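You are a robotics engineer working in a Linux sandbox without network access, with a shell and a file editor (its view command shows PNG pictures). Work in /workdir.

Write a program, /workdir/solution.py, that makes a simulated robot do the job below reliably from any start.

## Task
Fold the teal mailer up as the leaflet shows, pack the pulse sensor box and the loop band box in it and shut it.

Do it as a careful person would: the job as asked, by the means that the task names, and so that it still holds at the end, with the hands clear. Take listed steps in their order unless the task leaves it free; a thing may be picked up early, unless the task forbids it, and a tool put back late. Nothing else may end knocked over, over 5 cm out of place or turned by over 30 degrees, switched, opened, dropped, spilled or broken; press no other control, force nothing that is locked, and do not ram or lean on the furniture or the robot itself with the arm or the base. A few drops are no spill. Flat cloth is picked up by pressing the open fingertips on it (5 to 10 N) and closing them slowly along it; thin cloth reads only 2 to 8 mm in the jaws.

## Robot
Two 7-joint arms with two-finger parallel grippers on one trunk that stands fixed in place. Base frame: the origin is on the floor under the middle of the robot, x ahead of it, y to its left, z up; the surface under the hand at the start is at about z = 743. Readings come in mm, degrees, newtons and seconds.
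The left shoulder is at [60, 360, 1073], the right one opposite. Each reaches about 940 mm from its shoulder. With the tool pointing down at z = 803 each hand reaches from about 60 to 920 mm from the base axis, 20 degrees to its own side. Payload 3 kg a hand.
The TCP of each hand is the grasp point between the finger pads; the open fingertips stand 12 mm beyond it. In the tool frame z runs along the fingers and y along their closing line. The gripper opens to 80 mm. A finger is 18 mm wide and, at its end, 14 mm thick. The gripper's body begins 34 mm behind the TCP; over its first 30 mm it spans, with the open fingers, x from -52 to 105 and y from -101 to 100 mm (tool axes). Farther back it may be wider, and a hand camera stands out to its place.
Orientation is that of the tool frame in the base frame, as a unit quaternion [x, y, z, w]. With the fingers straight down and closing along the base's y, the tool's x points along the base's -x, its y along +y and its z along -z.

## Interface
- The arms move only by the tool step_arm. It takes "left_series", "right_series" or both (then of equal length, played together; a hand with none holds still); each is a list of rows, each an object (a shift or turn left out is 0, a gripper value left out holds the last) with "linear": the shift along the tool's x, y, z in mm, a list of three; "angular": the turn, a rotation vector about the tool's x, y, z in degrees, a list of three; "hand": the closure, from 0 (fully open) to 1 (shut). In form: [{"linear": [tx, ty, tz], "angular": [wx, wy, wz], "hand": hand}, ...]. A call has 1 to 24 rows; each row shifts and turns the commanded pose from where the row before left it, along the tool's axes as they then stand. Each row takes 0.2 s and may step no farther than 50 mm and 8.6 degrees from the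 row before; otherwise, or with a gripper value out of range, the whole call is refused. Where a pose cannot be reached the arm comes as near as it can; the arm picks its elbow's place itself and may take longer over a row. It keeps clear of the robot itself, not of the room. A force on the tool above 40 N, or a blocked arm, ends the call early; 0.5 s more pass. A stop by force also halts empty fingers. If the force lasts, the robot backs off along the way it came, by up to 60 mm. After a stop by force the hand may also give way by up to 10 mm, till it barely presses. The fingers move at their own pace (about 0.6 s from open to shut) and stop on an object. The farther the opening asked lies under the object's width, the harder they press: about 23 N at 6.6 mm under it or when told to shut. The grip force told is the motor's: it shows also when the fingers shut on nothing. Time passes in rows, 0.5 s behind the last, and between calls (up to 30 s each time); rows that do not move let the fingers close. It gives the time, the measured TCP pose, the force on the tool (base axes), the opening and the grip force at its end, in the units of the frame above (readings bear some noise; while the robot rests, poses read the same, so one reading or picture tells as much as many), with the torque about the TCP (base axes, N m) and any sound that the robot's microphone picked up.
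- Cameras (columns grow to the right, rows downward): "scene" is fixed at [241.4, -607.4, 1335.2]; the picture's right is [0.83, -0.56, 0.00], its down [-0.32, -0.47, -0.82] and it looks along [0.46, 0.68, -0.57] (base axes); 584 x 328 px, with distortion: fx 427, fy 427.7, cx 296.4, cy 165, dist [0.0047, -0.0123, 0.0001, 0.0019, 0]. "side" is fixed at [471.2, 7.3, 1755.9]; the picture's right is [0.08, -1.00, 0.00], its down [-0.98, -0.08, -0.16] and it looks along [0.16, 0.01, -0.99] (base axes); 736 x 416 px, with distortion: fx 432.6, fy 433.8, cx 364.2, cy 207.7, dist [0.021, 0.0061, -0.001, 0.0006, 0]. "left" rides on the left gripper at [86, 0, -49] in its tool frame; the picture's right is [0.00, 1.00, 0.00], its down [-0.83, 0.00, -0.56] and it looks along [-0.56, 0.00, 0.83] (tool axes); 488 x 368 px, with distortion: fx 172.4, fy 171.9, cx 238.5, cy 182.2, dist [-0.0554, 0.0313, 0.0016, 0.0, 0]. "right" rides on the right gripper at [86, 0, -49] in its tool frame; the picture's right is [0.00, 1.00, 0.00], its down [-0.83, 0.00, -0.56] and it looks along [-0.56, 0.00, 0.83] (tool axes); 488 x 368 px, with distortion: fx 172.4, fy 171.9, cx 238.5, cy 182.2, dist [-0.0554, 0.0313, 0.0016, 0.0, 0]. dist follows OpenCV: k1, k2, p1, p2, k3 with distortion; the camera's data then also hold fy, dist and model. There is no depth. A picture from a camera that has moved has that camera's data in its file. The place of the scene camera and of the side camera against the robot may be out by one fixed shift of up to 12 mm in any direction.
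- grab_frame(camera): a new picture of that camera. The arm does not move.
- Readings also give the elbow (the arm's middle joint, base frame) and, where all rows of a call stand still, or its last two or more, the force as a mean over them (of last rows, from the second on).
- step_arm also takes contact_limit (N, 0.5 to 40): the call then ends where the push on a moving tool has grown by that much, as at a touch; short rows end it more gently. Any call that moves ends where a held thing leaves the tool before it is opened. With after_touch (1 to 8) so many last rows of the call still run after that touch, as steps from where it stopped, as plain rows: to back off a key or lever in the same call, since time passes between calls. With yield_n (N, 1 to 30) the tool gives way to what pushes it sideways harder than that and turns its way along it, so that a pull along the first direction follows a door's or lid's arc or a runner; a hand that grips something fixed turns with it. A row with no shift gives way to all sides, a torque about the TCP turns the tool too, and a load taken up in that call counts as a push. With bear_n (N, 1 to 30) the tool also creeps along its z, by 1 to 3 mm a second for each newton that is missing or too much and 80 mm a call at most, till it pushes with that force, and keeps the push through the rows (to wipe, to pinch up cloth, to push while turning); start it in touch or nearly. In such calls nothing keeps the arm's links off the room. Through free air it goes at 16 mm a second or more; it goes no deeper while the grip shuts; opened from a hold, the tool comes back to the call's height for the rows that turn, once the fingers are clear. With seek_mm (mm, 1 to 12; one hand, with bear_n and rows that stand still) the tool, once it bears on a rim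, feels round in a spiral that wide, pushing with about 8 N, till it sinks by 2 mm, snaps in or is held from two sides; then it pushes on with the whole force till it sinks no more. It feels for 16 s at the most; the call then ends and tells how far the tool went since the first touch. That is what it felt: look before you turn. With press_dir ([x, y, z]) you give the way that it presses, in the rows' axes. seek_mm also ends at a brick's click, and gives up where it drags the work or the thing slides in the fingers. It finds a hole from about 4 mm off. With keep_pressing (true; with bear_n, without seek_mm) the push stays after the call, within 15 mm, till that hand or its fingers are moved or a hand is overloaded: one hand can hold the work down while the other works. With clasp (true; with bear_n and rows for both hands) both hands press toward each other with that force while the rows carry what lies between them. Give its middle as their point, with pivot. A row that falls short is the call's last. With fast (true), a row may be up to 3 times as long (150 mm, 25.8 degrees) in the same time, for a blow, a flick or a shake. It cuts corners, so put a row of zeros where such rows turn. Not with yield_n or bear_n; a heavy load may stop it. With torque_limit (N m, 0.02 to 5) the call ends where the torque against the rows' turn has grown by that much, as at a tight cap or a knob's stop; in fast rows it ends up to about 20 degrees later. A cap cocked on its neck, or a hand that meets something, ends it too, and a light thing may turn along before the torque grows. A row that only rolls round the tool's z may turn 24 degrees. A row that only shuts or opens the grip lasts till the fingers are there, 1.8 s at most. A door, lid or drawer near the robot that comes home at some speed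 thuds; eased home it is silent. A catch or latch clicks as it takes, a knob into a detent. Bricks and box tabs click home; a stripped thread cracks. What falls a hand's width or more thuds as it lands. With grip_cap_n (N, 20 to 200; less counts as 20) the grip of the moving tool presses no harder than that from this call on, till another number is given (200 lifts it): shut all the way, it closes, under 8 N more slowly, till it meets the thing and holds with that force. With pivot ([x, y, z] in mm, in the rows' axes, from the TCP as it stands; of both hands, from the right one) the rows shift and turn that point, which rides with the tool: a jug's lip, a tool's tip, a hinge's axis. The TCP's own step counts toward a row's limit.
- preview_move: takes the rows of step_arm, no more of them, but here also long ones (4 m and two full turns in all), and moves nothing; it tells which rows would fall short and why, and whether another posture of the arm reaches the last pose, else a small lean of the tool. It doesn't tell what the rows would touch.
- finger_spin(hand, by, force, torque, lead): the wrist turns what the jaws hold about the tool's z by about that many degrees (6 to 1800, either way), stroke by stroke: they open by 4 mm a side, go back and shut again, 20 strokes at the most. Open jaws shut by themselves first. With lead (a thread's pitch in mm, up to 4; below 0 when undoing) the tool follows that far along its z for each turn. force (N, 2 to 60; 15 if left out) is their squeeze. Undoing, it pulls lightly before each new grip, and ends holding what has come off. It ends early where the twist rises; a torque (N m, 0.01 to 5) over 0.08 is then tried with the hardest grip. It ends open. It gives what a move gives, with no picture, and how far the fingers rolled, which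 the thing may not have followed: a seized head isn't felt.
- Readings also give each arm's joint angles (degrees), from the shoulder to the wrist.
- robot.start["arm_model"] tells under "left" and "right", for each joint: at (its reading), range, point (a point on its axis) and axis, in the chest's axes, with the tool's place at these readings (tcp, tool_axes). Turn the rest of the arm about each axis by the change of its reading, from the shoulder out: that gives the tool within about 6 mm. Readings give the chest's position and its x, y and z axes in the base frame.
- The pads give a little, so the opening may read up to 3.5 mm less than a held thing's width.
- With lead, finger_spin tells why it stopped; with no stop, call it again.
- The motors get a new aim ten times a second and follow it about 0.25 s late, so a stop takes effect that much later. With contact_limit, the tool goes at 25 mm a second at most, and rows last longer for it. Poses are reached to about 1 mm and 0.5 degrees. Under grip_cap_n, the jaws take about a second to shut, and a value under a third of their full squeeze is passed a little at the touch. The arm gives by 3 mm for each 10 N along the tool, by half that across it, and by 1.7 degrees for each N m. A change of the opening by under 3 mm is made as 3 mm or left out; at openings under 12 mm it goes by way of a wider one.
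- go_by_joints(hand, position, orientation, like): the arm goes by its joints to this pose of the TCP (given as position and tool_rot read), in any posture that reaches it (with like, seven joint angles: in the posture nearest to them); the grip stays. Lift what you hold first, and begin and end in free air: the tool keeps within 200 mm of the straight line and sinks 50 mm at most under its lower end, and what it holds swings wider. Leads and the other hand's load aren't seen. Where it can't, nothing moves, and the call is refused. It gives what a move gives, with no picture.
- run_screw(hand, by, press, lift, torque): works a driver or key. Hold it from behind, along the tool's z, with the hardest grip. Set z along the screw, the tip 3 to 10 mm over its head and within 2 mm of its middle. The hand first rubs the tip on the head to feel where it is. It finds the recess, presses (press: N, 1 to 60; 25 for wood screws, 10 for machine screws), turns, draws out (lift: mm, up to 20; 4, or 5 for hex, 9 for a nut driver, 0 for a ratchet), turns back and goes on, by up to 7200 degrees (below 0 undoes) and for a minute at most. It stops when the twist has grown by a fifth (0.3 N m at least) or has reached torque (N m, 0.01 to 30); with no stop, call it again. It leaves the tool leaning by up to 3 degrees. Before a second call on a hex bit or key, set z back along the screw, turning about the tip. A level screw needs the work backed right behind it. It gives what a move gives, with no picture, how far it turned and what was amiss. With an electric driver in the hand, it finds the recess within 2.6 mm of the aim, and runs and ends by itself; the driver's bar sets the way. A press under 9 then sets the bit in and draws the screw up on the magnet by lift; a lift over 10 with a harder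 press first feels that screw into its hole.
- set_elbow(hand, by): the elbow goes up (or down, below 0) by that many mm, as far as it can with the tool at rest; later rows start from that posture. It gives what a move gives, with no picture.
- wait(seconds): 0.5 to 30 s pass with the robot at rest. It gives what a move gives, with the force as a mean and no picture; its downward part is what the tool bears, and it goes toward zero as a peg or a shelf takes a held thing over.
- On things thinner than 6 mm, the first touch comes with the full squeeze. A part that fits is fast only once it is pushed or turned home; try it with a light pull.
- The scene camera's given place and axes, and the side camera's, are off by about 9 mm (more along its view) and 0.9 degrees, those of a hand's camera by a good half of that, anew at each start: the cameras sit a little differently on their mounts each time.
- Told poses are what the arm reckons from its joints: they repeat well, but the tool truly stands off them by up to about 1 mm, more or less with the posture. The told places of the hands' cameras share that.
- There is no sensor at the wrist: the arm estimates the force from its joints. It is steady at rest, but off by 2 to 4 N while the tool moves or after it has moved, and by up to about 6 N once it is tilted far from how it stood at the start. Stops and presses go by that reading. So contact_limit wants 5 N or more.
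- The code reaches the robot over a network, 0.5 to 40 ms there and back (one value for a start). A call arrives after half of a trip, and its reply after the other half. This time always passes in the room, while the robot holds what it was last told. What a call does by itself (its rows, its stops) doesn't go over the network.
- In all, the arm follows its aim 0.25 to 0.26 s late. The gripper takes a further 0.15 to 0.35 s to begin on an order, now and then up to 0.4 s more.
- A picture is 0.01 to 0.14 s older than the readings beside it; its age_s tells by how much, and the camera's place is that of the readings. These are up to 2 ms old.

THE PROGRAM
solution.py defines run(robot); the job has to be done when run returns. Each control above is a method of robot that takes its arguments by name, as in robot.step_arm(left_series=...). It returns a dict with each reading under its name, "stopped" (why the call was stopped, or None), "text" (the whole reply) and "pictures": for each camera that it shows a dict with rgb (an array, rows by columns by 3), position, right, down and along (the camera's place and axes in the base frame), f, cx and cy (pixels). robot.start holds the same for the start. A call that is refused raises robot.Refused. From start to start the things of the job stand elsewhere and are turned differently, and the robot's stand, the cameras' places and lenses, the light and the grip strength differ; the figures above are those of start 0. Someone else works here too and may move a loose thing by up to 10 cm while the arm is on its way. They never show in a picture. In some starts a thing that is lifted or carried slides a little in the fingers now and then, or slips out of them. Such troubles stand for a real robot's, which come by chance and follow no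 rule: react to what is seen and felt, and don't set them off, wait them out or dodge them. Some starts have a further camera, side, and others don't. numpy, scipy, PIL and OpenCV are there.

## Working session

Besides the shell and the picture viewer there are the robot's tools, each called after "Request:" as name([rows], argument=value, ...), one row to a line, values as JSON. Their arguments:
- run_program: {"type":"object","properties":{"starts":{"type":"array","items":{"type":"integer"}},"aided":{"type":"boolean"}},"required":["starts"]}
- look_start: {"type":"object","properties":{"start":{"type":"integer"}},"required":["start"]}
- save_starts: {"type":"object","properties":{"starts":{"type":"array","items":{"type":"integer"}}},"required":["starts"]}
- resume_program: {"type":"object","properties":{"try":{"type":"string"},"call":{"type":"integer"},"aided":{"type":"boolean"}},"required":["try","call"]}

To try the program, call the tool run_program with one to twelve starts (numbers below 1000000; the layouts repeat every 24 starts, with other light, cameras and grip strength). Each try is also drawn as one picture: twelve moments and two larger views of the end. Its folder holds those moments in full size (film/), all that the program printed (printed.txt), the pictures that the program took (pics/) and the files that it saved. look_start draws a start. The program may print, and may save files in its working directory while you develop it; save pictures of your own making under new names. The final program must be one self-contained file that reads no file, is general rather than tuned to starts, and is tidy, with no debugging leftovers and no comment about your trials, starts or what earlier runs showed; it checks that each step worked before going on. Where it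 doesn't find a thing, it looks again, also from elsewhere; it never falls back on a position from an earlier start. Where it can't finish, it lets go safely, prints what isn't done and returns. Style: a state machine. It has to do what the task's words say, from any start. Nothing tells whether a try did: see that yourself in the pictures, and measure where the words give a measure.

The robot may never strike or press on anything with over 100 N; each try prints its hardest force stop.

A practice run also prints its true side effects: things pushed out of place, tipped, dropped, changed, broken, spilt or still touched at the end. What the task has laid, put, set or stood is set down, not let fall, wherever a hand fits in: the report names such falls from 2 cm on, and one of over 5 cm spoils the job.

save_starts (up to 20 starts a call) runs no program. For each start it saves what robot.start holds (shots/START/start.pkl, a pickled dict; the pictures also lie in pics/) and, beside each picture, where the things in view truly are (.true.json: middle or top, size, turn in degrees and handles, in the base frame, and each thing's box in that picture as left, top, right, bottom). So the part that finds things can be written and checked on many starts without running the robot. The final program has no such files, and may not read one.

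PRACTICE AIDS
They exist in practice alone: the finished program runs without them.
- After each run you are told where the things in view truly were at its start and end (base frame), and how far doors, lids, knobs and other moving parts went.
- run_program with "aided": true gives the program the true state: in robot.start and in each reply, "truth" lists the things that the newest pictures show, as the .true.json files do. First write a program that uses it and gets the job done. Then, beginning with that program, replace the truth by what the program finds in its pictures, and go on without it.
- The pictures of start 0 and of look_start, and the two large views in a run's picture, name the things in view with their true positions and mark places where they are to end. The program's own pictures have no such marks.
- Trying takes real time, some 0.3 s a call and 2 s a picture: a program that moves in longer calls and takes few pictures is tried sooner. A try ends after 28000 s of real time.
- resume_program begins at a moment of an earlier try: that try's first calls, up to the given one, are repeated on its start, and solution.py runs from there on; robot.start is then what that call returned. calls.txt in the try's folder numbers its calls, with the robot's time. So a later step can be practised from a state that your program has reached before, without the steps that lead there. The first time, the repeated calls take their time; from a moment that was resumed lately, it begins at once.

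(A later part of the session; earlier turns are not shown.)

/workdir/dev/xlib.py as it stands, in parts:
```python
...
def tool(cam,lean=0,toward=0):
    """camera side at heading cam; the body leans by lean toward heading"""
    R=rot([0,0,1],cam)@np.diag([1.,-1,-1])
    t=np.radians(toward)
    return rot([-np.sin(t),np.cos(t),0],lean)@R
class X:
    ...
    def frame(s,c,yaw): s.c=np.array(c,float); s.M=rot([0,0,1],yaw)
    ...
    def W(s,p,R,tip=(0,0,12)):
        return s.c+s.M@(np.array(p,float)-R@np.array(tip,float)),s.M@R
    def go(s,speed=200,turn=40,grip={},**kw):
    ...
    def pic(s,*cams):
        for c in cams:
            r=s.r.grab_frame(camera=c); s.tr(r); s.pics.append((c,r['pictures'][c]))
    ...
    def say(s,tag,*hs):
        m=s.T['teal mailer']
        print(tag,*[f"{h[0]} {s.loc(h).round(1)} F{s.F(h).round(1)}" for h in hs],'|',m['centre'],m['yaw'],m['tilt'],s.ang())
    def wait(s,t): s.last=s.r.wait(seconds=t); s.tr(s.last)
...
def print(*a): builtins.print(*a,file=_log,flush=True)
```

Request:
run_program(starts=[35], aided=true)

```text
start 35: the program ran to its end; ended at 36 s after 27 calls; force stops 0; side effects: none; picture: runs/026_start35/film.png
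truly, at the start (base frame, mm): teal mailer middle [584.0, 38.0, 735.0], turned -91.0 degrees; pulse sensor box middle [731.0, 289.0, 742.0], turned -118.0 degrees; teal mailer inside top [588.0, 38.0, 736.0], turned -91.0 degrees; loop band box middle [602.0, -280.0, 742.0], turned 21.0 degrees; teal mailer right inner wall middle [581.0, -158.0, 735.0], turned to 0.0 degrees (shut 90.0, open 0.0); teal mailer right wall top middle [582.0, -125.0, 735.0], turned to 0.0 degrees (shut 90.0, open 0.0); teal mailer right back ear middle [668.0, -83.0, 735.0], turned to 0.0 degrees (shut 90.0, open 0.0); teal mailer right outer wall middle [582.0, -91.0, 735.0], turned to -0.0 degrees (shut 90.0, open 0.0); teal mailer right lid wing middle [756.0, -74.0, 735.0], turned to 0.0 degrees (shut 90.0, open 0.0); teal mailer left inner wall middle [586.0, 234.0, 735.0], turned to 0.0 degrees (shut 90.0, open 0.0); teal mailer left front ear middle [500.0, 159.0, 735.0], turned to -0.0 degrees (shut 90.0, open 0.0); teal mailer left wall top middle [586.0, 201.0, 735.0], turned to 0.0 degrees (shut 90.0, open 0.0); teal mailer right front ear middle [497.0, -81.0, 735.0], turned to -0.0 degrees (shut 90.0, open 0.0); teal mailer left outer wall middle [585.0, 167.0, 735.0], turned to -0.0 degrees (shut 90.0, open 0.0); teal mailer back wall middle [671.0, 37.0, 735.0], turned to -0.0 degrees (shut 90.0, open 0.0); teal mailer left back ear middle [671.0, 157.0, 735.0], turned to 0.0 degrees (shut 90.0, open 0.0)
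truly, at the end (base frame, mm): teal mailer middle [538.0, -25.0, 735.0], turned -89.0 degrees; pulse sensor box middle [731.0, 289.0, 742.0], turned -118.0 degrees; teal mailer inside top [542.0, -25.0, 736.0], turned -89.0 degrees; loop band box middle [572.0, -324.0, 742.0], turned 27.0 degrees; teal mailer left wall top middle [535.0, 138.0, 735.0], turned to -0.1 degrees (shut 90.0, open 0.0); teal mailer left inner wall middle [534.0, 171.0, 735.0], turned to 0.1 degrees (shut 90.0, open 0.0); teal mailer left outer wall middle [536.0, 104.0, 735.0], turned to 0.1 degrees (shut 90.0, open 0.0); teal mailer left back ear middle [621.0, 96.0, 735.0], turned to 0.0 degrees (shut 90.0, open 0.0); teal mailer tuck flap middle [792.0, -21.0, 735.0], turned to 0.0 degrees (shut 90.0, open 0.0); teal mailer left front ear middle [450.0, 93.0, 735.0], turned to 0.0 degrees (shut 90.0, open 0.0); teal mailer lid middle [710.0, -22.0, 735.0], turned to -0.0 degrees (shut 90.0, open 0.0); teal mailer left lid wing middle [709.0, 87.0, 735.0], turned to 0.0 degrees (shut 90.0, open 0.0); teal mailer back wall middle [625.0, -24.0, 735.0], turned to 0.0 degrees (shut 90.0, open 0.0); teal mailer right lid wing middle [713.0, -132.0, 735.0], turned to 0.0 degrees (shut 90.0, open 0.0); teal mailer front wall middle [451.0, -27.0, 735.0], turned to 1.3 degrees (shut 90.0, open 0.0); leaflet middle [992.0, -13.0, 866.0], turned -87.0 degrees
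truly, parts that move: teal mailer right inner wall turns from 90 (shut) to 0 (open) degrees: 0 at the start, 0 to 0 on the way, 0 at the end; teal mailer right wall top turns from 90 (shut) to 0 (open) degrees: 0 at the start, 0 to 0 on the way, -0 at the end; teal mailer right back ear turns from 90 (shut) to 0 (open) degrees: 0 at the start, 0 to 0 on the way, 0 at the end; teal mailer right outer wall turns from 90 (shut) to 0 (open) degrees: -0 at the start, -0 to 0.1 on the way, 0.1 at the end; teal mailer right lid wing turns from 90 (shut) to 0 (open) degrees: 0 at the start, 0 to 0 on the way, 0 at the end; teal mailer left inner wall turns from 90 (shut) to 0 (open) degrees: 0 at the start, 0 to 0.1 on the way, 0.1 at the end; teal mailer left front ear turns from 90 (shut) to 0 (open) degrees: -0 at the start, -0 to -0 on the way, 0 at the end; teal mailer left wall top turns from 90 (shut) to 0 (open) degrees: 0 at the start, -0.1 to 0 on the way, -0.1 at the end
```

```bash
cd /workdir && dev/log
```

```text
/workdir/runs/026_start35
press l [-169.2 5.5 18.5] F[-0.1 -3.5 10.9] r [168.4 5.2 18.3] F[-1.1 -0.2 6.1] | [584, 38, 735] -91 0 
drag l [-170.5 6.8 18.2] F[-4.1 1.9 10.3] r [168. 5.8 18.4] F[-3.6 -0.3 7.3] | [537, -25, 735] -89 0 
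up | [536, -25, 735] -89 0 
press r [ 34.3 -83.5 13.2] F[ 3.4 -4.7 11.7] | [536, -25, 735] -89 0 
shut 69.3 2.5 r [ 34.1 -82.3 13.5] F[ 4.3 -2.6 12.1] | [537, -25, 735] -89 0 
first r [ 33.7 -80.8 17.5] F[-0.8 0.9 6.2] | [537, -25, 735] -89 0 front=6
down r [ 33.6 -82.9 13.3] F[-1.3 -2.6 10.9] | [540, -24, 735] -89 0 
t 4 67.9 0.1 r [ 33.6 -79.9 17.5] F[-1.9 -0.6 9.2] | [538, -24, 735] -89 0 front=1
t 10 67.9 0.1 r [ 33.6 -78. 22.1] F[-0.2 1.2 7.2] | [538, -24, 735] -89 0 front=1
t 20 62.9 0 r [ 33.8 -73.3 28.9] F[-1.7 -0.7 8.7] | [537, -24, 735] -89 0 front=1
t 30 60 0 r [ 33.8 -67. 34.5] F[-1.4 -3. 9.2] | [537, -24, 735] -89 0 front=1
t 40 56.3 0.2 r [ 33.8 -60.2 38.4] F[-0.4 -3. 7.9] | [536, -25, 735] -89 0 front=1
back r [ 33.4 -72.9 29.4] F[-2.2 1.3 8.5] | [539, -24, 735] -89 0 front=1
free r [ 34.6 -83.8 33.4] F[-0.4 -1.5 -1.3] | [538, -25, 735] -89 0 front=1
 ! rhand out of reach, approached as far as the arm can: row 9 (row 9: the arm is stretched; short by 21 mm and 0 degrees)
ABORT l [-168.9 4.7 34.6] F[0.9 0.7 2.5] r [-34.8 227.6 93.9] F[ 0.8 1. -1. ] | [538, -25, 735] -89 0 front=1
[-1.6, 32.5, 23.4, 129.8, 59, 18.8, -127.8] [24.5, 77.7, 11, 28.1, -9.7, 76.9, -61.5]
```

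```bash
cd /workdir && cat > dev/e2.py <<'EOF'

def run(robot):
    x=X(robot)
    def fr():
        m=x.T['teal mailer']; x.frame([*m['centre'][:2],733.0],m['yaw'])
    fr()
    hold=lambda w,s=-1: x.W([s*170,5,w],tool(90-90*s,30,90-90*s),(8.5,0,12))
    x.go(left=hold(30),right=hold(30,1),grip={'left':75,'right':75}); x.go(left=hold(7),right=hold(7,1),speed=50)
    x.go(left=hold(-2),right=hold(-2,1),speed=7); x.say('press','left','right')
    x.frame([520,-110,733],-90)
    x.go(left=hold(-2),right=hold(-2,1),speed=60); x.say('drag','left','right')
    x.go(left=hold(10),right=hold(40,1)); fr(); x.say('up')
    G=lambda:(x.last['right_gripper_width'],x.last['right_grip_force'])
    def pry(t,o,w,s0=-20.5):
        return (*x.W([-30,-56.4-s0,w],tool(0,t,90),(0,-o/2-13.5,12)),o)
    x.go(right=pry(-2,76,30,-24.5)); x.pic('right'); x.go(right=pry(-2,76,6,-24.5),speed=50); x.go(right=pry(-2,76,-4,-24.5),left=hold(-4),speed=7); x.say('press','right')
    x.go(grip={'right':65}); x.say(f"shut {G()}",'right')
    for t,o in ((1,65),(4,65),(10,65),(20,61),(30,58)):
        x.go(right=pry(t,o,-4,-19),turn=8); x.say(f"t {t} {G()}",'right')
    if x.T['front wall']['now']<20: return
    def arc(a,r,t=0):
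        a=np.radians(a); return x.W([-30,-56.4-r*np.cos(a)-1.5*np.sin(a),1+r*np.sin(a)],tool(0,t,90),(0,29,12))
    a0=(45,59,30)
    for a in ((60,56,15),(75,54,0),(90,52,0),(105,50,0),(120,48,0),(147,45,0)):
        x.go(right=[arc(*b) for b in np.linspace(a0,a,5)[1:]],speed=40); a0=a; x.say(f'to {a}','right')
    def sweep(a0,a,r0,r1): x.go(right=[arc(*b) for b in np.linspace((a0,r0),(a,r1),7)[1:]],speed=100)
    for t in (0,3,7,20):
        if t: sweep(65,147,54,45); x.wait(t)
        x.say(f'held {t}','right'); sweep(147,65,45,54); x.say('free')
    P=lambda v,w: x.W([-30,v,w],tool(0),(0,-29,12))
    for d in (80,70,60,45):
        x.go(right=P(-56.4+1.5-(37/np.tan(np.radians(d))),38),speed=60); x.say(f'out {d}','right'); x.go(right=P(-45,38),speed=60); x.say('free')
    x.wait(10); x.say('later')
    x.go(right=P(-45,100)); fr()
    R=tool(0,3,90)
    P=lambda v,w: x.W([-30,v,w+.5],R,(0,-40,12))
    def arc(a,r):
        a=np.radians(a); return P(56.4+r*np.cos(a)+1.5*np.sin(a),.4+r*np.sin(a))
    x.go(right=P(287,40),grip={'right':80}); x.pic('right'); x.go(right=P(287,4),speed=60)
    x.go(right=P(286,.4),speed=5); x.say('press','left','right')
    x.go(right=arc(0,222),speed=10); x.say('squeeze','right')
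    x.go(right=arc(1.5,222),speed=5); x.say('first','right')
    x.go(right=[P(287,6),P(287,2)],speed=20); x.go(right=P(287,0.2),speed=5); x.say('down','right')
    x.go(right=arc(0,221),speed=10)
    a0,r0=0,221
    for a,r,sp in ((2,221,5),(10,221,20),(30,220,50),(60,219,80),(90,217,80),(120,212,80),(150,205,80),(160,205,80),(85,215,100)):
        x.go(right=[arc(*b) for b in np.linspace((a0,r0),(a,r),9)[1:]],speed=sp); a0,r0=a,r; x.say(f'to {a}','right')
        if a==160: x.wait(15); x.say('held')
EOF
cat dev/xlib.py dev/e2.py > solution.py
```

```text
(no output)
```

Request:
run_program(starts=[35], aided=true)

```text
start 35: the program ran to its end; ended at 26 s after 15 calls; force stops 0; side effects: member box is still touched; member box left roll is still touched; picture: runs/027_start35/film.png
truly, at the start (base frame, mm): teal mailer middle [584.0, 38.0, 735.0], turned -91.0 degrees; pulse sensor box middle [731.0, 289.0, 742.0], turned -118.0 degrees; teal mailer inside top [588.0, 38.0, 736.0], turned -91.0 degrees; loop band box middle [602.0, -280.0, 742.0], turned 21.0 degrees; teal mailer right inner wall middle [581.0, -158.0, 735.0], turned to 0.0 degrees (shut 90.0, open 0.0); teal mailer right wall top middle [582.0, -125.0, 735.0], turned to 0.0 degrees (shut 90.0, open 0.0); teal mailer right back ear middle [668.0, -83.0, 735.0], turned to 0.0 degrees (shut 90.0, open 0.0); teal mailer right outer wall middle [582.0, -91.0, 735.0], turned to -0.0 degrees (shut 90.0, open 0.0); teal mailer right lid wing middle [756.0, -74.0, 735.0], turned to 0.0 degrees (shut 90.0, open 0.0); teal mailer left inner wall middle [586.0, 234.0, 735.0], turned to 0.0 degrees (shut 90.0, open 0.0); teal mailer left front ear middle [500.0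, 159.0, 735.0], turned to -0.0 degrees (shut 90.0, open 0.0); teal mailer left wall top middle [586.0, 201.0, 735.0], turned to 0.0 degrees (shut 90.0, open 0.0); teal mailer right front ear middle [497.0, -81.0, 735.0], turned to -0.0 degrees (shut 90.0, open 0.0); teal mailer left outer wall middle [585.0, 167.0, 735.0], turned to -0.0 degrees (shut 90.0, open 0.0); teal mailer back wall middle [671.0, 37.0, 735.0], turned to -0.0 degrees (shut 90.0, open 0.0); teal mailer left back ear middle [671.0, 157.0, 735.0], turned to 0.0 degrees (shut 90.0, open 0.0)
truly, at the end (base frame, mm): teal mailer middle [540.0, -99.0, 735.0], turned -89.0 degrees; pulse sensor box middle [731.0, 289.0, 742.0], turned -118.0 degrees; teal mailer inside top [544.0, -99.0, 736.0], turned -89.0 degrees; loop band box middle [557.0, -408.0, 742.0], turned 23.0 degrees; teal mailer left wall top middle [538.0, 64.0, 735.0], turned to -0.3 degrees (shut 90.0, open 0.0); teal mailer left inner wall middle [538.0, 97.0, 735.0], turned to 0.3 degrees (shut 90.0, open 0.0); teal mailer left outer wall middle [539.0, 30.0, 735.0], turned to -0.0 degrees (shut 90.0, open 0.0); teal mailer front wall middle [453.0, -100.0, 735.0], turned to 0.1 degrees (shut 90.0, open 0.0); teal mailer left front ear middle [453.0, 20.0, 735.0], turned to 0.0 degrees (shut 90.0, open 0.0); teal mailer left back ear middle [625.0, 22.0, 735.0], turned to 0.0 degrees (shut 90.0, open 0.0); teal mailer right front ear middle [456.0, -220.0, 735.0], turned to 0.0 degrees (shut 90.0, open 0.0); teal mailer back wall middle [627.0, -98.0, 735.0], turned to 0.0 degrees (shut 90.0, open 0.0); teal mailer right outer wall middle [541.0, -228.0, 735.0], turned to 0.1 degrees (shut 90.0, open 0.0); teal mailer left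 lid wing middle [712.0, 12.0, 735.0], turned to 0.0 degrees (shut 90.0, open 0.0); teal mailer right wall top middle [542.0, -262.0, 735.0], turned to -0.1 degrees (shut 90.0, open 0.0); teal mailer right back ear middle [627.0, -218.0, 735.0], turned to 0.0 degrees (shut 90.0, open 0.0)
truly, parts that move: teal mailer right inner wall turns from 90 (shut) to 0 (open) degrees: 0 at the start, 0 to 0.1 on the way, 0.1 at the end; teal mailer right wall top turns from 90 (shut) to 0 (open) degrees: 0 at the start, -0.1 to 0 on the way, -0.1 at the end; teal mailer right back ear turns from 90 (shut) to 0 (open) degrees: 0 at the start, 0 to 0 on the way, 0 at the end; teal mailer right outer wall turns from 90 (shut) to 0 (open) degrees: -0 at the start, -0 to 0.1 on the way, 0.1 at the end; teal mailer right lid wing turns from 90 (shut) to 0 (open) degrees: 0 at the start, 0 to 0 on the way, 0 at the end; teal mailer left inner wall turns from 90 (shut) to 0 (open) degrees: 0 at the start, 0 to 0.3 on the way, 0.3 at the end; teal mailer left front ear turns from 90 (shut) to 0 (open) degrees: -0 at the start, -0 to -0 on the way, 0 at the end; teal mailer left wall top turns from 90 (shut) to 0 (open) degrees: 0 at the start, -0.3 to 0 on the way, -0.3 at the end
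```

```bash
cd /workdir && dev/log
```

```text
/workdir/runs/027_start35
press l [-168.9 5.3 18.6] F[ 0.8 -3.3 13.6] r [168.7 5. 17.9] F[-1.9 -3. 11.2] | [584, 38, 735] -91 0 
drag l [-171.8 7.6 18.4] F[-6.7 2. 16.5] r [167.5 6.2 18. ] F[-5.5 2.2 11.5] | [537, -99, 735] -89 0 
up | [536, -101, 735] -89 0 
press r [-31.5 -81.8 13.3] F[ 0.9 0.8 12.3] | [538, -100, 735] -90 0 
shut (67.6, 5.8) r [-31.6 -80.9 13.5] F[-0.8 3.4 9.8] | [539, -100, 735] -90 0 
t 1 (67.6, 6.3) r [-31.6 -80.3 15.3] F[-3.8 2.9 7.9] | [539, -100, 735] -90 0 front=3
t 4 (67.6, 5.5) r [-31.5 -79.7 16.9] F[-1.6 2.7 7.8] | [539, -100, 735] -90 0 front=6
t 10 (65.8, 0.8) r [-31.6 -77.2 21.3] F[-0.8 3.6 8.1] | [539, -100, 735] -90 0 
t 20 (61.5, 0) r [-31.3 -71.5 28.2] F[-0. 4.4 10.8] | [540, -99, 735] -89 0 
t 30 (57.7, 0) r [-31.4 -65. 33.7] F[-2.7 1.9 7.4] | [540, -99, 735] -89 0 
```

```bash
cd /workdir; ls; cat dev/xlib.py; cat dev/e2.py; cat dev/log
```

```text
dev
pics
runs
shots
solution.py
start0
view
import numpy as np, pickle, time
from scipy.spatial.transform import Rotation as Rot
HANDS=('left','right')
np.set_printoptions(suppress=True,linewidth=200)
def rot(axis,deg):
    a=np.array(axis,float); return Rot.from_rotvec(a/np.linalg.norm(a)*np.radians(deg)).as_matrix()
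def tool(cam,lean=0,toward=0):
    """camera side at heading cam; the body leans by lean toward heading"""
    R=rot([0,0,1],cam)@np.diag([1.,-1,-1])
    t=np.radians(toward)
    return rot([-np.sin(t),np.cos(t),0],lean)@R
class X:
    def __init__(s,robot):
        s.r=robot; s.last=robot.start; s.T={}; s.pics=[]
        s.cmd={h:s.meas(h) for h in HANDS}; s.tr(robot.start)
    def tr(s,r):
        for t in r.get('truth') or []: s.T[t['name'].replace('teal mailer ','')]=t
    def meas(s,h): return np.array(s.last[h+'_position'],float),Rot.from_quat(s.last[h+'_tool_rot']).as_matrix()
    def frame(s,c,yaw): s.c=np.array(c,float); s.M=rot([0,0,1],yaw)
    def loc(s,h): p,R=s.meas(h); return s.M.T@(p-s.c)
    def F(s,h): return s.M.T@np.array(s.last[h+'_force'])
    def W(s,p,R,tip=(0,0,12)):
        return s.c+s.M@(np.array(p,float)-R@np.array(tip,float)),s.M@R
    def go(s,speed=200,turn=40,grip={},**kw):
        paths={h:kw.pop(h) for h in HANDS if h in kw}
        paths={h:(p if isinstance(p,list) else [p]) for h,p in paths.items()}
        for h in grip:
            if h not in paths: paths[h]=[s.cmd[h]]
        m=max(map(len,paths.values()))
        rows={h:[] for h in paths}; cur=dict(s.cmd)
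        for k in range(m):
            seg={}
            for h,P in paths.items():
                p,R,*o=P[min(k,len(P)-1)]
                if o: grip={**grip,h:o[0]}
                seg[h]=(p-cur[h][0],Rot.from_matrix(cur[h][1].T@R).as_rotvec(degrees=True),cur[h][1]); cur[h]=(p,R)
            n=int(max(1,*[np.ceil(max(np.linalg.norm(d)/(speed*.2),np.linalg.norm(rv)/(turn*.2))-1e-6) for d,rv,_ in seg.values()]))
            for h,(d,rv,R0) in seg.items():
                for i in range(n):
                    Ri=R0@Rot.from_rotvec(rv*i/n,degrees=True).as_matrix()
                    row={'linear':(Ri.T@d/n).tolist(),'angular':(rv/n).tolist()}
                    if h in grip: row['hand']=1-grip[h]/80
                    rows[h].append(row)
        N=len(next(iter(rows.values())))
        for i in range(0,N,24):
            s.last=s.r.step_arm(**{h+'_series':r[i:i+24] for h,r in rows.items()},**kw); s.tr(s.last)
            ex=[l for l in s.last['text'].split('\n') if not l.startswith(('left_','right_','clock','chest')) and 'joints allow' not in l]
            if ex: print('  !',' | '.join(ex)[:300])
            if s.last['stopped'] or 'out of reach' in s.last['text'] or 'bear_n' in kw:
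                for h in HANDS: s.cmd[h]=s.meas(h)
                if 'out of reach' in s.last['text'] or 'passed its limit' in s.last['text']:
                    s.say('ABORT',*HANDS); print(s.last['left_joint angles'],s.last['right_joint angles']); s.pic('scene','side','left','right'); raise SystemExit
                return False
        s.cmd.update(cur); return True
    def rel(s,h,d): return s.cmd[h][0]+s.M@np.array(d,float),s.cmd[h][1]
    def pic(s,*cams):
        for c in cams:
            r=s.r.grab_frame(camera=c); s.tr(r); s.pics.append((c,r['pictures'][c]))
    def ang(s,*names): return ' '.join(f"{n}={s.T[n]['now']:.0f}" for n in (names or s.T) if n in s.T and 'now' in s.T[n] and (names or abs(s.T[n]['now'])>0.9))
    def say(s,tag,*hs):
        m=s.T['teal mailer']
        print(tag,*[f"{h[0]} {s.loc(h).round(1)} F{s.F(h).round(1)}" for h in hs],'|',m['centre'],m['yaw'],m['tilt'],s.ang())
    def wait(s,t): s.last=s.r.wait(seconds=t); s.tr(s.last)
import builtins
_log=open('log.txt','w')
def print(*a): builtins.print(*a,file=_log,flush=True)

def run(robot):
    x=X(robot)
    def fr():
        m=x.T['teal mailer']; x.frame([*m['centre'][:2],733.0],m['yaw'])
    fr()
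    hold=lambda w,s=-1: x.W([s*170,5,w],tool(90-90*s,30,90-90*s),(8.5,0,12))
    x.go(left=hold(30),right=hold(30,1),grip={'left':75,'right':75}); x.go(left=hold(7),right=hold(7,1),speed=50)
    x.go(left=hold(-2),right=hold(-2,1),speed=7); x.say('press','left','right')
    x.frame([520,-110,733],-90)
    x.go(left=hold(-2),right=hold(-2,1),speed=60); x.say('drag','left','right')
    x.go(left=hold(10),right=hold(40,1)); fr(); x.say('up')
    G=lambda:(x.last['right_gripper_width'],x.last['right_grip_force'])
    def pry(t,o,w,s0=-20.5):
        return (*x.W([-30,-56.4-s0,w],tool(0,t,90),(0,-o/2-13.5,12)),o)
    x.go(right=pry(-2,76,30,-24.5)); x.pic('right'); x.go(right=pry(-2,76,6,-24.5),speed=50); x.go(right=pry(-2,76,-4,-24.5),left=hold(-4),speed=7); x.say('press','right')
    x.go(grip={'right':65}); x.say(f"shut {G()}",'right')
    for t,o in ((1,65),(4,65),(10,65),(20,61),(30,58)):
        x.go(right=pry(t,o,-4,-19),turn=8); x.say(f"t {t} {G()}",'right')
    if x.T['front wall']['now']<20: return
    def arc(a,r,t=0):
        a=np.radians(a); return x.W([-30,-56.4-r*np.cos(a)-1.5*np.sin(a),1+r*np.sin(a)],tool(0,t,90),(0,29,12))
    a0=(45,59,30)
    for a in ((60,56,15),(75,54,0),(90,52,0),(105,50,0),(120,48,0),(147,45,0)):
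        x.go(right=[arc(*b) for b in np.linspace(a0,a,5)[1:]],speed=40); a0=a; x.say(f'to {a}','right')
    def sweep(a0,a,r0,r1): x.go(right=[arc(*b) for b in np.linspace((a0,r0),(a,r1),7)[1:]],speed=100)
    for t in (0,3,7,20):
        if t: sweep(65,147,54,45); x.wait(t)
        x.say(f'held {t}','right'); sweep(147,65,45,54); x.say('free')
    P=lambda v,w: x.W([-30,v,w],tool(0),(0,-29,12))
    for d in (80,70,60,45):
        x.go(right=P(-56.4+1.5-(37/np.tan(np.radians(d))),38),speed=60); x.say(f'out {d}','right'); x.go(right=P(-45,38),speed=60); x.say('free')
    x.wait(10); x.say('later')
    x.go(right=P(-45,100)); fr()
    R=tool(0,3,90)
    P=lambda v,w: x.W([-30,v,w+.5],R,(0,-40,12))
    def arc(a,r):
        a=np.radians(a); return P(56.4+r*np.cos(a)+1.5*np.sin(a),.4+r*np.sin(a))
    x.go(right=P(287,40),grip={'right':80}); x.pic('right'); x.go(right=P(287,4),speed=60)
    x.go(right=P(286,.4),speed=5); x.say('press','left','right')
    x.go(right=arc(0,222),speed=10); x.say('squeeze','right')
    x.go(right=arc(1.5,222),speed=5); x.say('first','right')
    x.go(right=[P(287,6),P(287,2)],speed=20); x.go(right=P(287,0.2),speed=5); x.say('down','right')
    x.go(right=arc(0,221),speed=10)
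    a0,r0=0,221
    for a,r,sp in ((2,221,5),(10,221,20),(30,220,50),(60,219,80),(90,217,80),(120,212,80),(150,205,80),(160,205,80),(85,215,100)):
        x.go(right=[arc(*b) for b in np.linspace((a0,r0),(a,r),9)[1:]],speed=sp); a0,r0=a,r; x.say(f'to {a}','right')
        if a==160: x.wait(15); x.say('held')
#!/bin/bash
for d in $(ls -dt /workdir/runs/* | head -${1:-1}); do echo $d; sed 's/left /l/g;s/right /r/g;s/front ear/E/g;s/back ear/B/g;s/ wall//g;s/wall //g;s/lid wing/W/g;s/  */ /g;s/\.0\b//g' $d/log.txt; done
```

View /workdir/start0/pics/000_side.png

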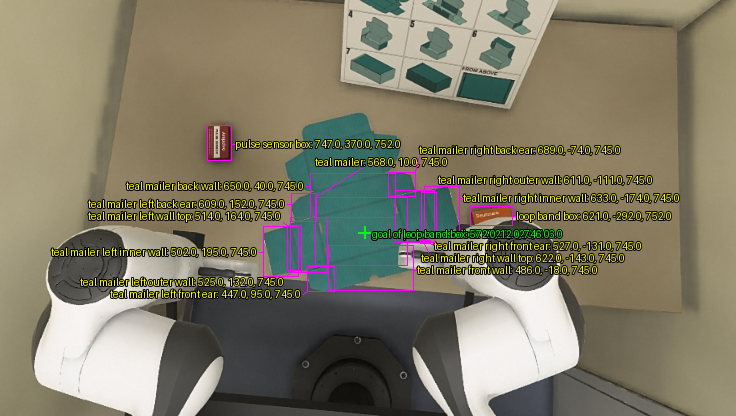

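```bash
cd /workdir; ls view runs; dev/log 1; cat shots/0/pics/*side*.true.json 2>/dev/null | head -c 2500; ls shots/0 shots/0/pics
```

```text
runs:
003_start0
004_start0
005_start0
006_start0
007_start0
008_start0
009_start11
010_start11
011_start11
012_start11
013_start0
014_start11
015_start11
015_start35
016_start35
016_start59
016_start83
017_start83
018_start35
019_start35
020_start35
021_start35
022_start35
023_start35
024_start35
025_start35
026_start35
027_start35

view:
a.png
b.png
scene_0.png
scene_1.png
side_0.png
side_1.png
/workdir/runs/027_start35
press l [-168.9 5.3 18.6] F[ 0.8 -3.3 13.6] r [168.7 5. 17.9] F[-1.9 -3. 11.2] | [584, 38, 735] -91 0 
drag l [-171.8 7.6 18.4] F[-6.7 2. 16.5] r [167.5 6.2 18. ] F[-5.5 2.2 11.5] | [537, -99, 735] -89 0 
up | [536, -101, 735] -89 0 
press r [-31.5 -81.8 13.3] F[ 0.9 0.8 12.3] | [538, -100, 735] -90 0 
shut (67.6, 5.8) r [-31.6 -80.9 13.5] F[-0.8 3.4 9.8] | [539, -100, 735] -90 0 
t 1 (67.6, 6.3) r [-31.6 -80.3 15.3] F[-3.8 2.9 7.9] | [539, -100, 735] -90 0 front=3
t 4 (67.6, 5.5) r [-31.5 -79.7 16.9] F[-1.6 2.7 7.8] | [539, -100, 735] -90 0 front=6
t 10 (65.8, 0.8) r [-31.6 -77.2 21.3] F[-0.8 3.6 8.1] | [539, -100, 735] -90 0 
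t 20 (61.5, 0) r [-31.3 -71.5 28.2] F[-0. 4.4 10.8] | [540, -99, 735] -89 0 
t 30 (57.7, 0) r [-31.4 -65. 33.7] F[-2.7 1.9 7.4] | [540, -99, 735] -89 0 
{"time_s": 0.0, "things": [{"name": "teal mailer", "centre": [568.0, 10.0, 745.0], "size": [196.0, 113.0, 3.0], "yaw": -70.0, "tilt": 0, "foot_top_z": [743.0, 746.0], "box": [315, 197, 407, 265]}, {"name": "pulse sensor box", "centre": [747.0, 370.0, 752.0], "size": [80.0, 50.0, 18.0], "yaw": -172.0, "tilt": 0, "foot_top_z": [743.0, 761.0], "box": [207, 125, 231, 160]}, {"name": "teal mailer inside", "top": [572.0, 12.0, 746.0], "size": [152.0, 86.0], "yaw": -70.0}, {"name": "loop band box", "centre": [621.0, -292.0, 752.0], "size": [90.0, 48.0, 17.0], "yaw": -76.0, "tilt": 0, "foot_top_z": [743.0, 760.0], "box": [470, 206, 512, 225]}, {"name": "teal mailer right front ear", "centre": [527.0, -131.0, 745.0], "handles": [[537.0, -148.0, 745.0]], "moves": "turns", "axis": [-0.94, -0.33, 0.0], "pivot": [517.0, -108.0, 745.0], "now": -0.0, "shut_open": [90.0, 0.0], "box": [420, 240, 430, 243]}, {"name": "teal mailer right outer wall", "centre": [611.0, -111.0, 745.0], "moves": "turns", "axis": [-0.94, -0.33, 0.0], "pivot": [601.0, -82.0, 745.0], "now": -0.0, "shut_open": [90.0, 0.0], "box": [395, 190, 434, 242]}, {"name": "teal mailer right wall top", "centre": [622.0, -143.0, 745.0], "moves": "turns", "axis": [-0.94, -0.33, 0.0], "pivot": [621.0, -140.0, 745.0], "now": 0.0, "shut_open": [90.0, 0.0], "box": [421, 192, 436, 236]}, {"name": "teal mailer left inner wall", "centre": [502.0, 195.0, 745.0], "handles": [[495.0, 216.0, 745.0]], "moves": "turns", "axis": [0.94, 0.33, 0.0], "pivot": [512.0, 167.0, 745.0], "now": 0.0, "shut_open": [90.0, 0.0], "box": [263, 226, 298, 276]}, {"name": "teal mailer right inner wall", "centre":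 [633.0, -174.0, 745.0], "handles": [[641.0, -195.0, 745.0]], "moves": "turns", "axis": [-0.94, -0.33, 0.0], "pivot": [623.0, -146.0, 745.0], "now": 0.0, "shut_open": [90.0, 0.0], "box": [424, 186, 459, 235]}, {"name": "teal mailer front wall", "centre": [486.0, -18.0, 745.0], "moves": "turns", "axis": [-0.33, 0.94, 0.0], "pivot": [515.0, -8.0, 745.0], "now": 0.0, "shut_open": [90.0, 0.0], "box": [328, 245, 413, 290]}, {"name": "teal mailer left wall top", "centre": [514.0, 164.0, 745.0], "moves": "turns", "axis": [0.94, 0.33, 0.0], "pivot": [515.0, 161.0, 745.0], "now": 0.0, "shut_open": [90.0, 0.0], "box": [287, 225, 301, 270]}, {"name": "teal mailer left outer wall", "centre": [525.0, 132.0, 745.0], "moves": "turns", "axis": [0.94, 0.33, 0.0], "pivot": [535.0, 103.0, 745.0], "now": -0.0, "shut_open": [90.0, 0.0], "box": [290, 217, 32shots/0:
pics
start.pkl

shots/0/pics:
000_left.json
000_left.png
000_left.true.json
000_right.json
000_right.png
000_right.true.json
000_scene.json
000_scene.png
000_scene.true.json
000_side.json
000_side.png
000_side.true.json
```

```bash
cd /workdir; python3 -c "
import json,glob
T={}
for f in glob.glob('shots/0/pics/*.true.json'):
    for t in json.load(open(f))['things']: T[t['name']]=t
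for t in T.values(): print({k:v for k,v in t.items() if k not in('box','moves')})
"; ls runs/027_start35 runs/027_start35/*/ | head -50; cat dev/cam.py dev/m.py
```

```text
{'name': 'teal mailer', 'centre': [568.0, 10.0, 745.0], 'size': [196.0, 113.0, 3.0], 'yaw': -70.0, 'tilt': 0, 'foot_top_z': [743.0, 746.0]}
{'name': 'pulse sensor box', 'centre': [747.0, 370.0, 752.0], 'size': [80.0, 50.0, 18.0], 'yaw': -172.0, 'tilt': 0, 'foot_top_z': [743.0, 761.0]}
{'name': 'teal mailer inside', 'top': [572.0, 12.0, 746.0], 'size': [152.0, 86.0], 'yaw': -70.0}
{'name': 'loop band box', 'centre': [621.0, -292.0, 752.0], 'size': [90.0, 48.0, 17.0], 'yaw': -76.0, 'tilt': 0, 'foot_top_z': [743.0, 760.0]}
{'name': 'teal mailer right front ear', 'centre': [527.0, -131.0, 745.0], 'handles': [[537.0, -148.0, 745.0]], 'axis': [-0.94, -0.33, 0.0], 'pivot': [517.0, -108.0, 745.0], 'now': -0.0, 'shut_open': [90.0, 0.0]}
{'name': 'teal mailer right outer wall', 'centre': [611.0, -111.0, 745.0], 'axis': [-0.94, -0.33, 0.0], 'pivot': [601.0, -82.0, 745.0], 'now': -0.0, 'shut_open': [90.0, 0.0]}
{'name': 'teal mailer right wall top', 'centre': [622.0, -143.0, 745.0], 'axis': [-0.94, -0.33, 0.0], 'pivot': [621.0, -140.0, 745.0], 'now': 0.0, 'shut_open': [90.0, 0.0]}
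{'name': 'teal mailer left inner wall', 'centre': [502.0, 195.0, 745.0], 'handles': [[495.0, 216.0, 745.0]], 'axis': [0.94, 0.33, 0.0], 'pivot': [512.0, 167.0, 745.0], 'now': 0.0, 'shut_open': [90.0, 0.0]}
{'name': 'teal mailer right inner wall', 'centre': [633.0, -174.0, 745.0], 'handles': [[641.0, -195.0, 745.0]], 'axis': [-0.94, -0.33, 0.0], 'pivot': [623.0, -146.0, 745.0], 'now': 0.0, 'shut_open': [90.0, 0.0]}
{'name': 'teal mailer front wall', 'centre': [486.0, -18.0, 745.0], 'axis': [-0.33, 0.94, 0.0], 'pivot': [515.0, -8.0, 745.0], 'now': 0.0, 'shut_open': [90.0, 0.0]}
{'name': 'teal mailer left wall top', 'centre': [514.0, 164.0, 745.0], 'axis': [0.94, 0.33, 0.0], 'pivot': [515.0, 161.0, 745.0], 'now': 0.0, 'shut_open': [90.0, 0.0]}
{'name': 'teal mailer left outer wall', 'centre': [525.0, 132.0, 745.0], 'axis': [0.94, 0.33, 0.0], 'pivot': [535.0, 103.0, 745.0], 'now': -0.0, 'shut_open': [90.0, 0.0]}
{'name': 'teal mailer left front ear', 'centre': [447.0, 95.0, 745.0], 'handles': [[444.0, 115.0, 745.0]], 'axis': [0.94, 0.33, 0.0], 'pivot': [454.0, 71.0, 745.0], 'now': -0.0, 'shut_open': [90.0, 0.0]}
{'name': 'teal mailer right back ear', 'centre': [689.0, -74.0, 745.0], 'handles': [[692.0, -94.0, 745.0]], 'axis': [-0.94, -0.33, 0.0], 'pivot': [682.0, -50.0, 745.0], 'now': 0.0, 'shut_open': [90.0, 0.0]}
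{'name': 'teal mailer left back ear', 'centre': [609.0, 152.0, 745.0], 'handles': [[598.0, 169.0, 745.0]], 'axis': [0.94, 0.33, 0.0], 'pivot': [619.0, 129.0, 745.0], 'now': 0.0, 'shut_open': [90.0, 0.0]}
{'name': 'teal mailer back wall', 'centre': [650.0, 40.0, 745.0], 'axis': [0.33, -0.94, 0.0], 'pivot': [621.0, 29.0, 745.0], 'now': -0.0, 'shut_open': [90.0, 0.0]}
runs/027_start35:
calls.txt
film
film.png
log.txt
pics
printed.txt
solution.py

runs/027_start35/film/:
00_0s.png
01_0s.png
02_6s.png
03_6s.png
04_12s.png
05_12s.png
06_19s.png
07_19s.png
08_24s.png
09_24s.png
10_26s.png
11_26s.png

runs/027_start35/pics/:
000_left.json
000_left.png
000_right.json
000_right.png
000_scene.json
000_scene.png
000_side.json
000_side.png
009_right.json
009_right.png
import pickle,numpy as np,cv2,json,glob
def proj(p,X):
    d=X-p['position'];z=d@p['along'];z=np.where(z>1,z,np.nan);x=d@p['right']/z;y=d@p['down']/z
    k1,k2,p1,p2,k3=p['dist'];r2=x*x+y*y;g=1+k1*r2+k2*r2*r2
    g=np.where(r2<3.5,g,np.nan)
    return p['cx']+p['f']*(x*g+2*p1*x*y+p2*(r2+2*x*x)),p['cy']+p['fy']*(y*g+p1*(r2+2*y*y)+2*p2*x*y)
def truth(s):
    T={}
    for f in glob.glob(f'/workdir/shots/{s}/pics/*.true.json'):
        for t in json.load(open(f))['things']: T[t['name']]=t
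    return T
def start(s): return pickle.load(open(f'/workdir/shots/{s}/start.pkl','rb'))
"""montage: m.py out cols scale files..."""
import cv2,sys,numpy as np,os
out,cols,sc=sys.argv[1],int(sys.argv[2]),float(sys.argv[3])
ims=[]
for f in sys.argv[4:]:
    im=cv2.imread(f)
    if 'left' in f or 'right' in f: im=im[::-1,::-1]
    im=cv2.resize(im,None,fx=sc,fy=sc,interpolation=cv2.INTER_CUBIC if sc>1 else cv2.INTER_AREA)
    cv2.putText(im,os.path.basename(f)[:-4],(4,16),0,0.55,(0,0,255),2)
    ims.append(im)
h=max(i.shape[0] for i in ims);w=max(i.shape[1] for i in ims)
rows=-(-len(ims)//cols)
M=np.zeros((rows*h,cols*w,3),np.uint8)
for k,i in enumerate(ims): M[k//cols*h:k//cols*h+i.shape[0],k%cols*w:k%cols*w+i.shape[1]]=i
cv2.imwrite(out,M)
```

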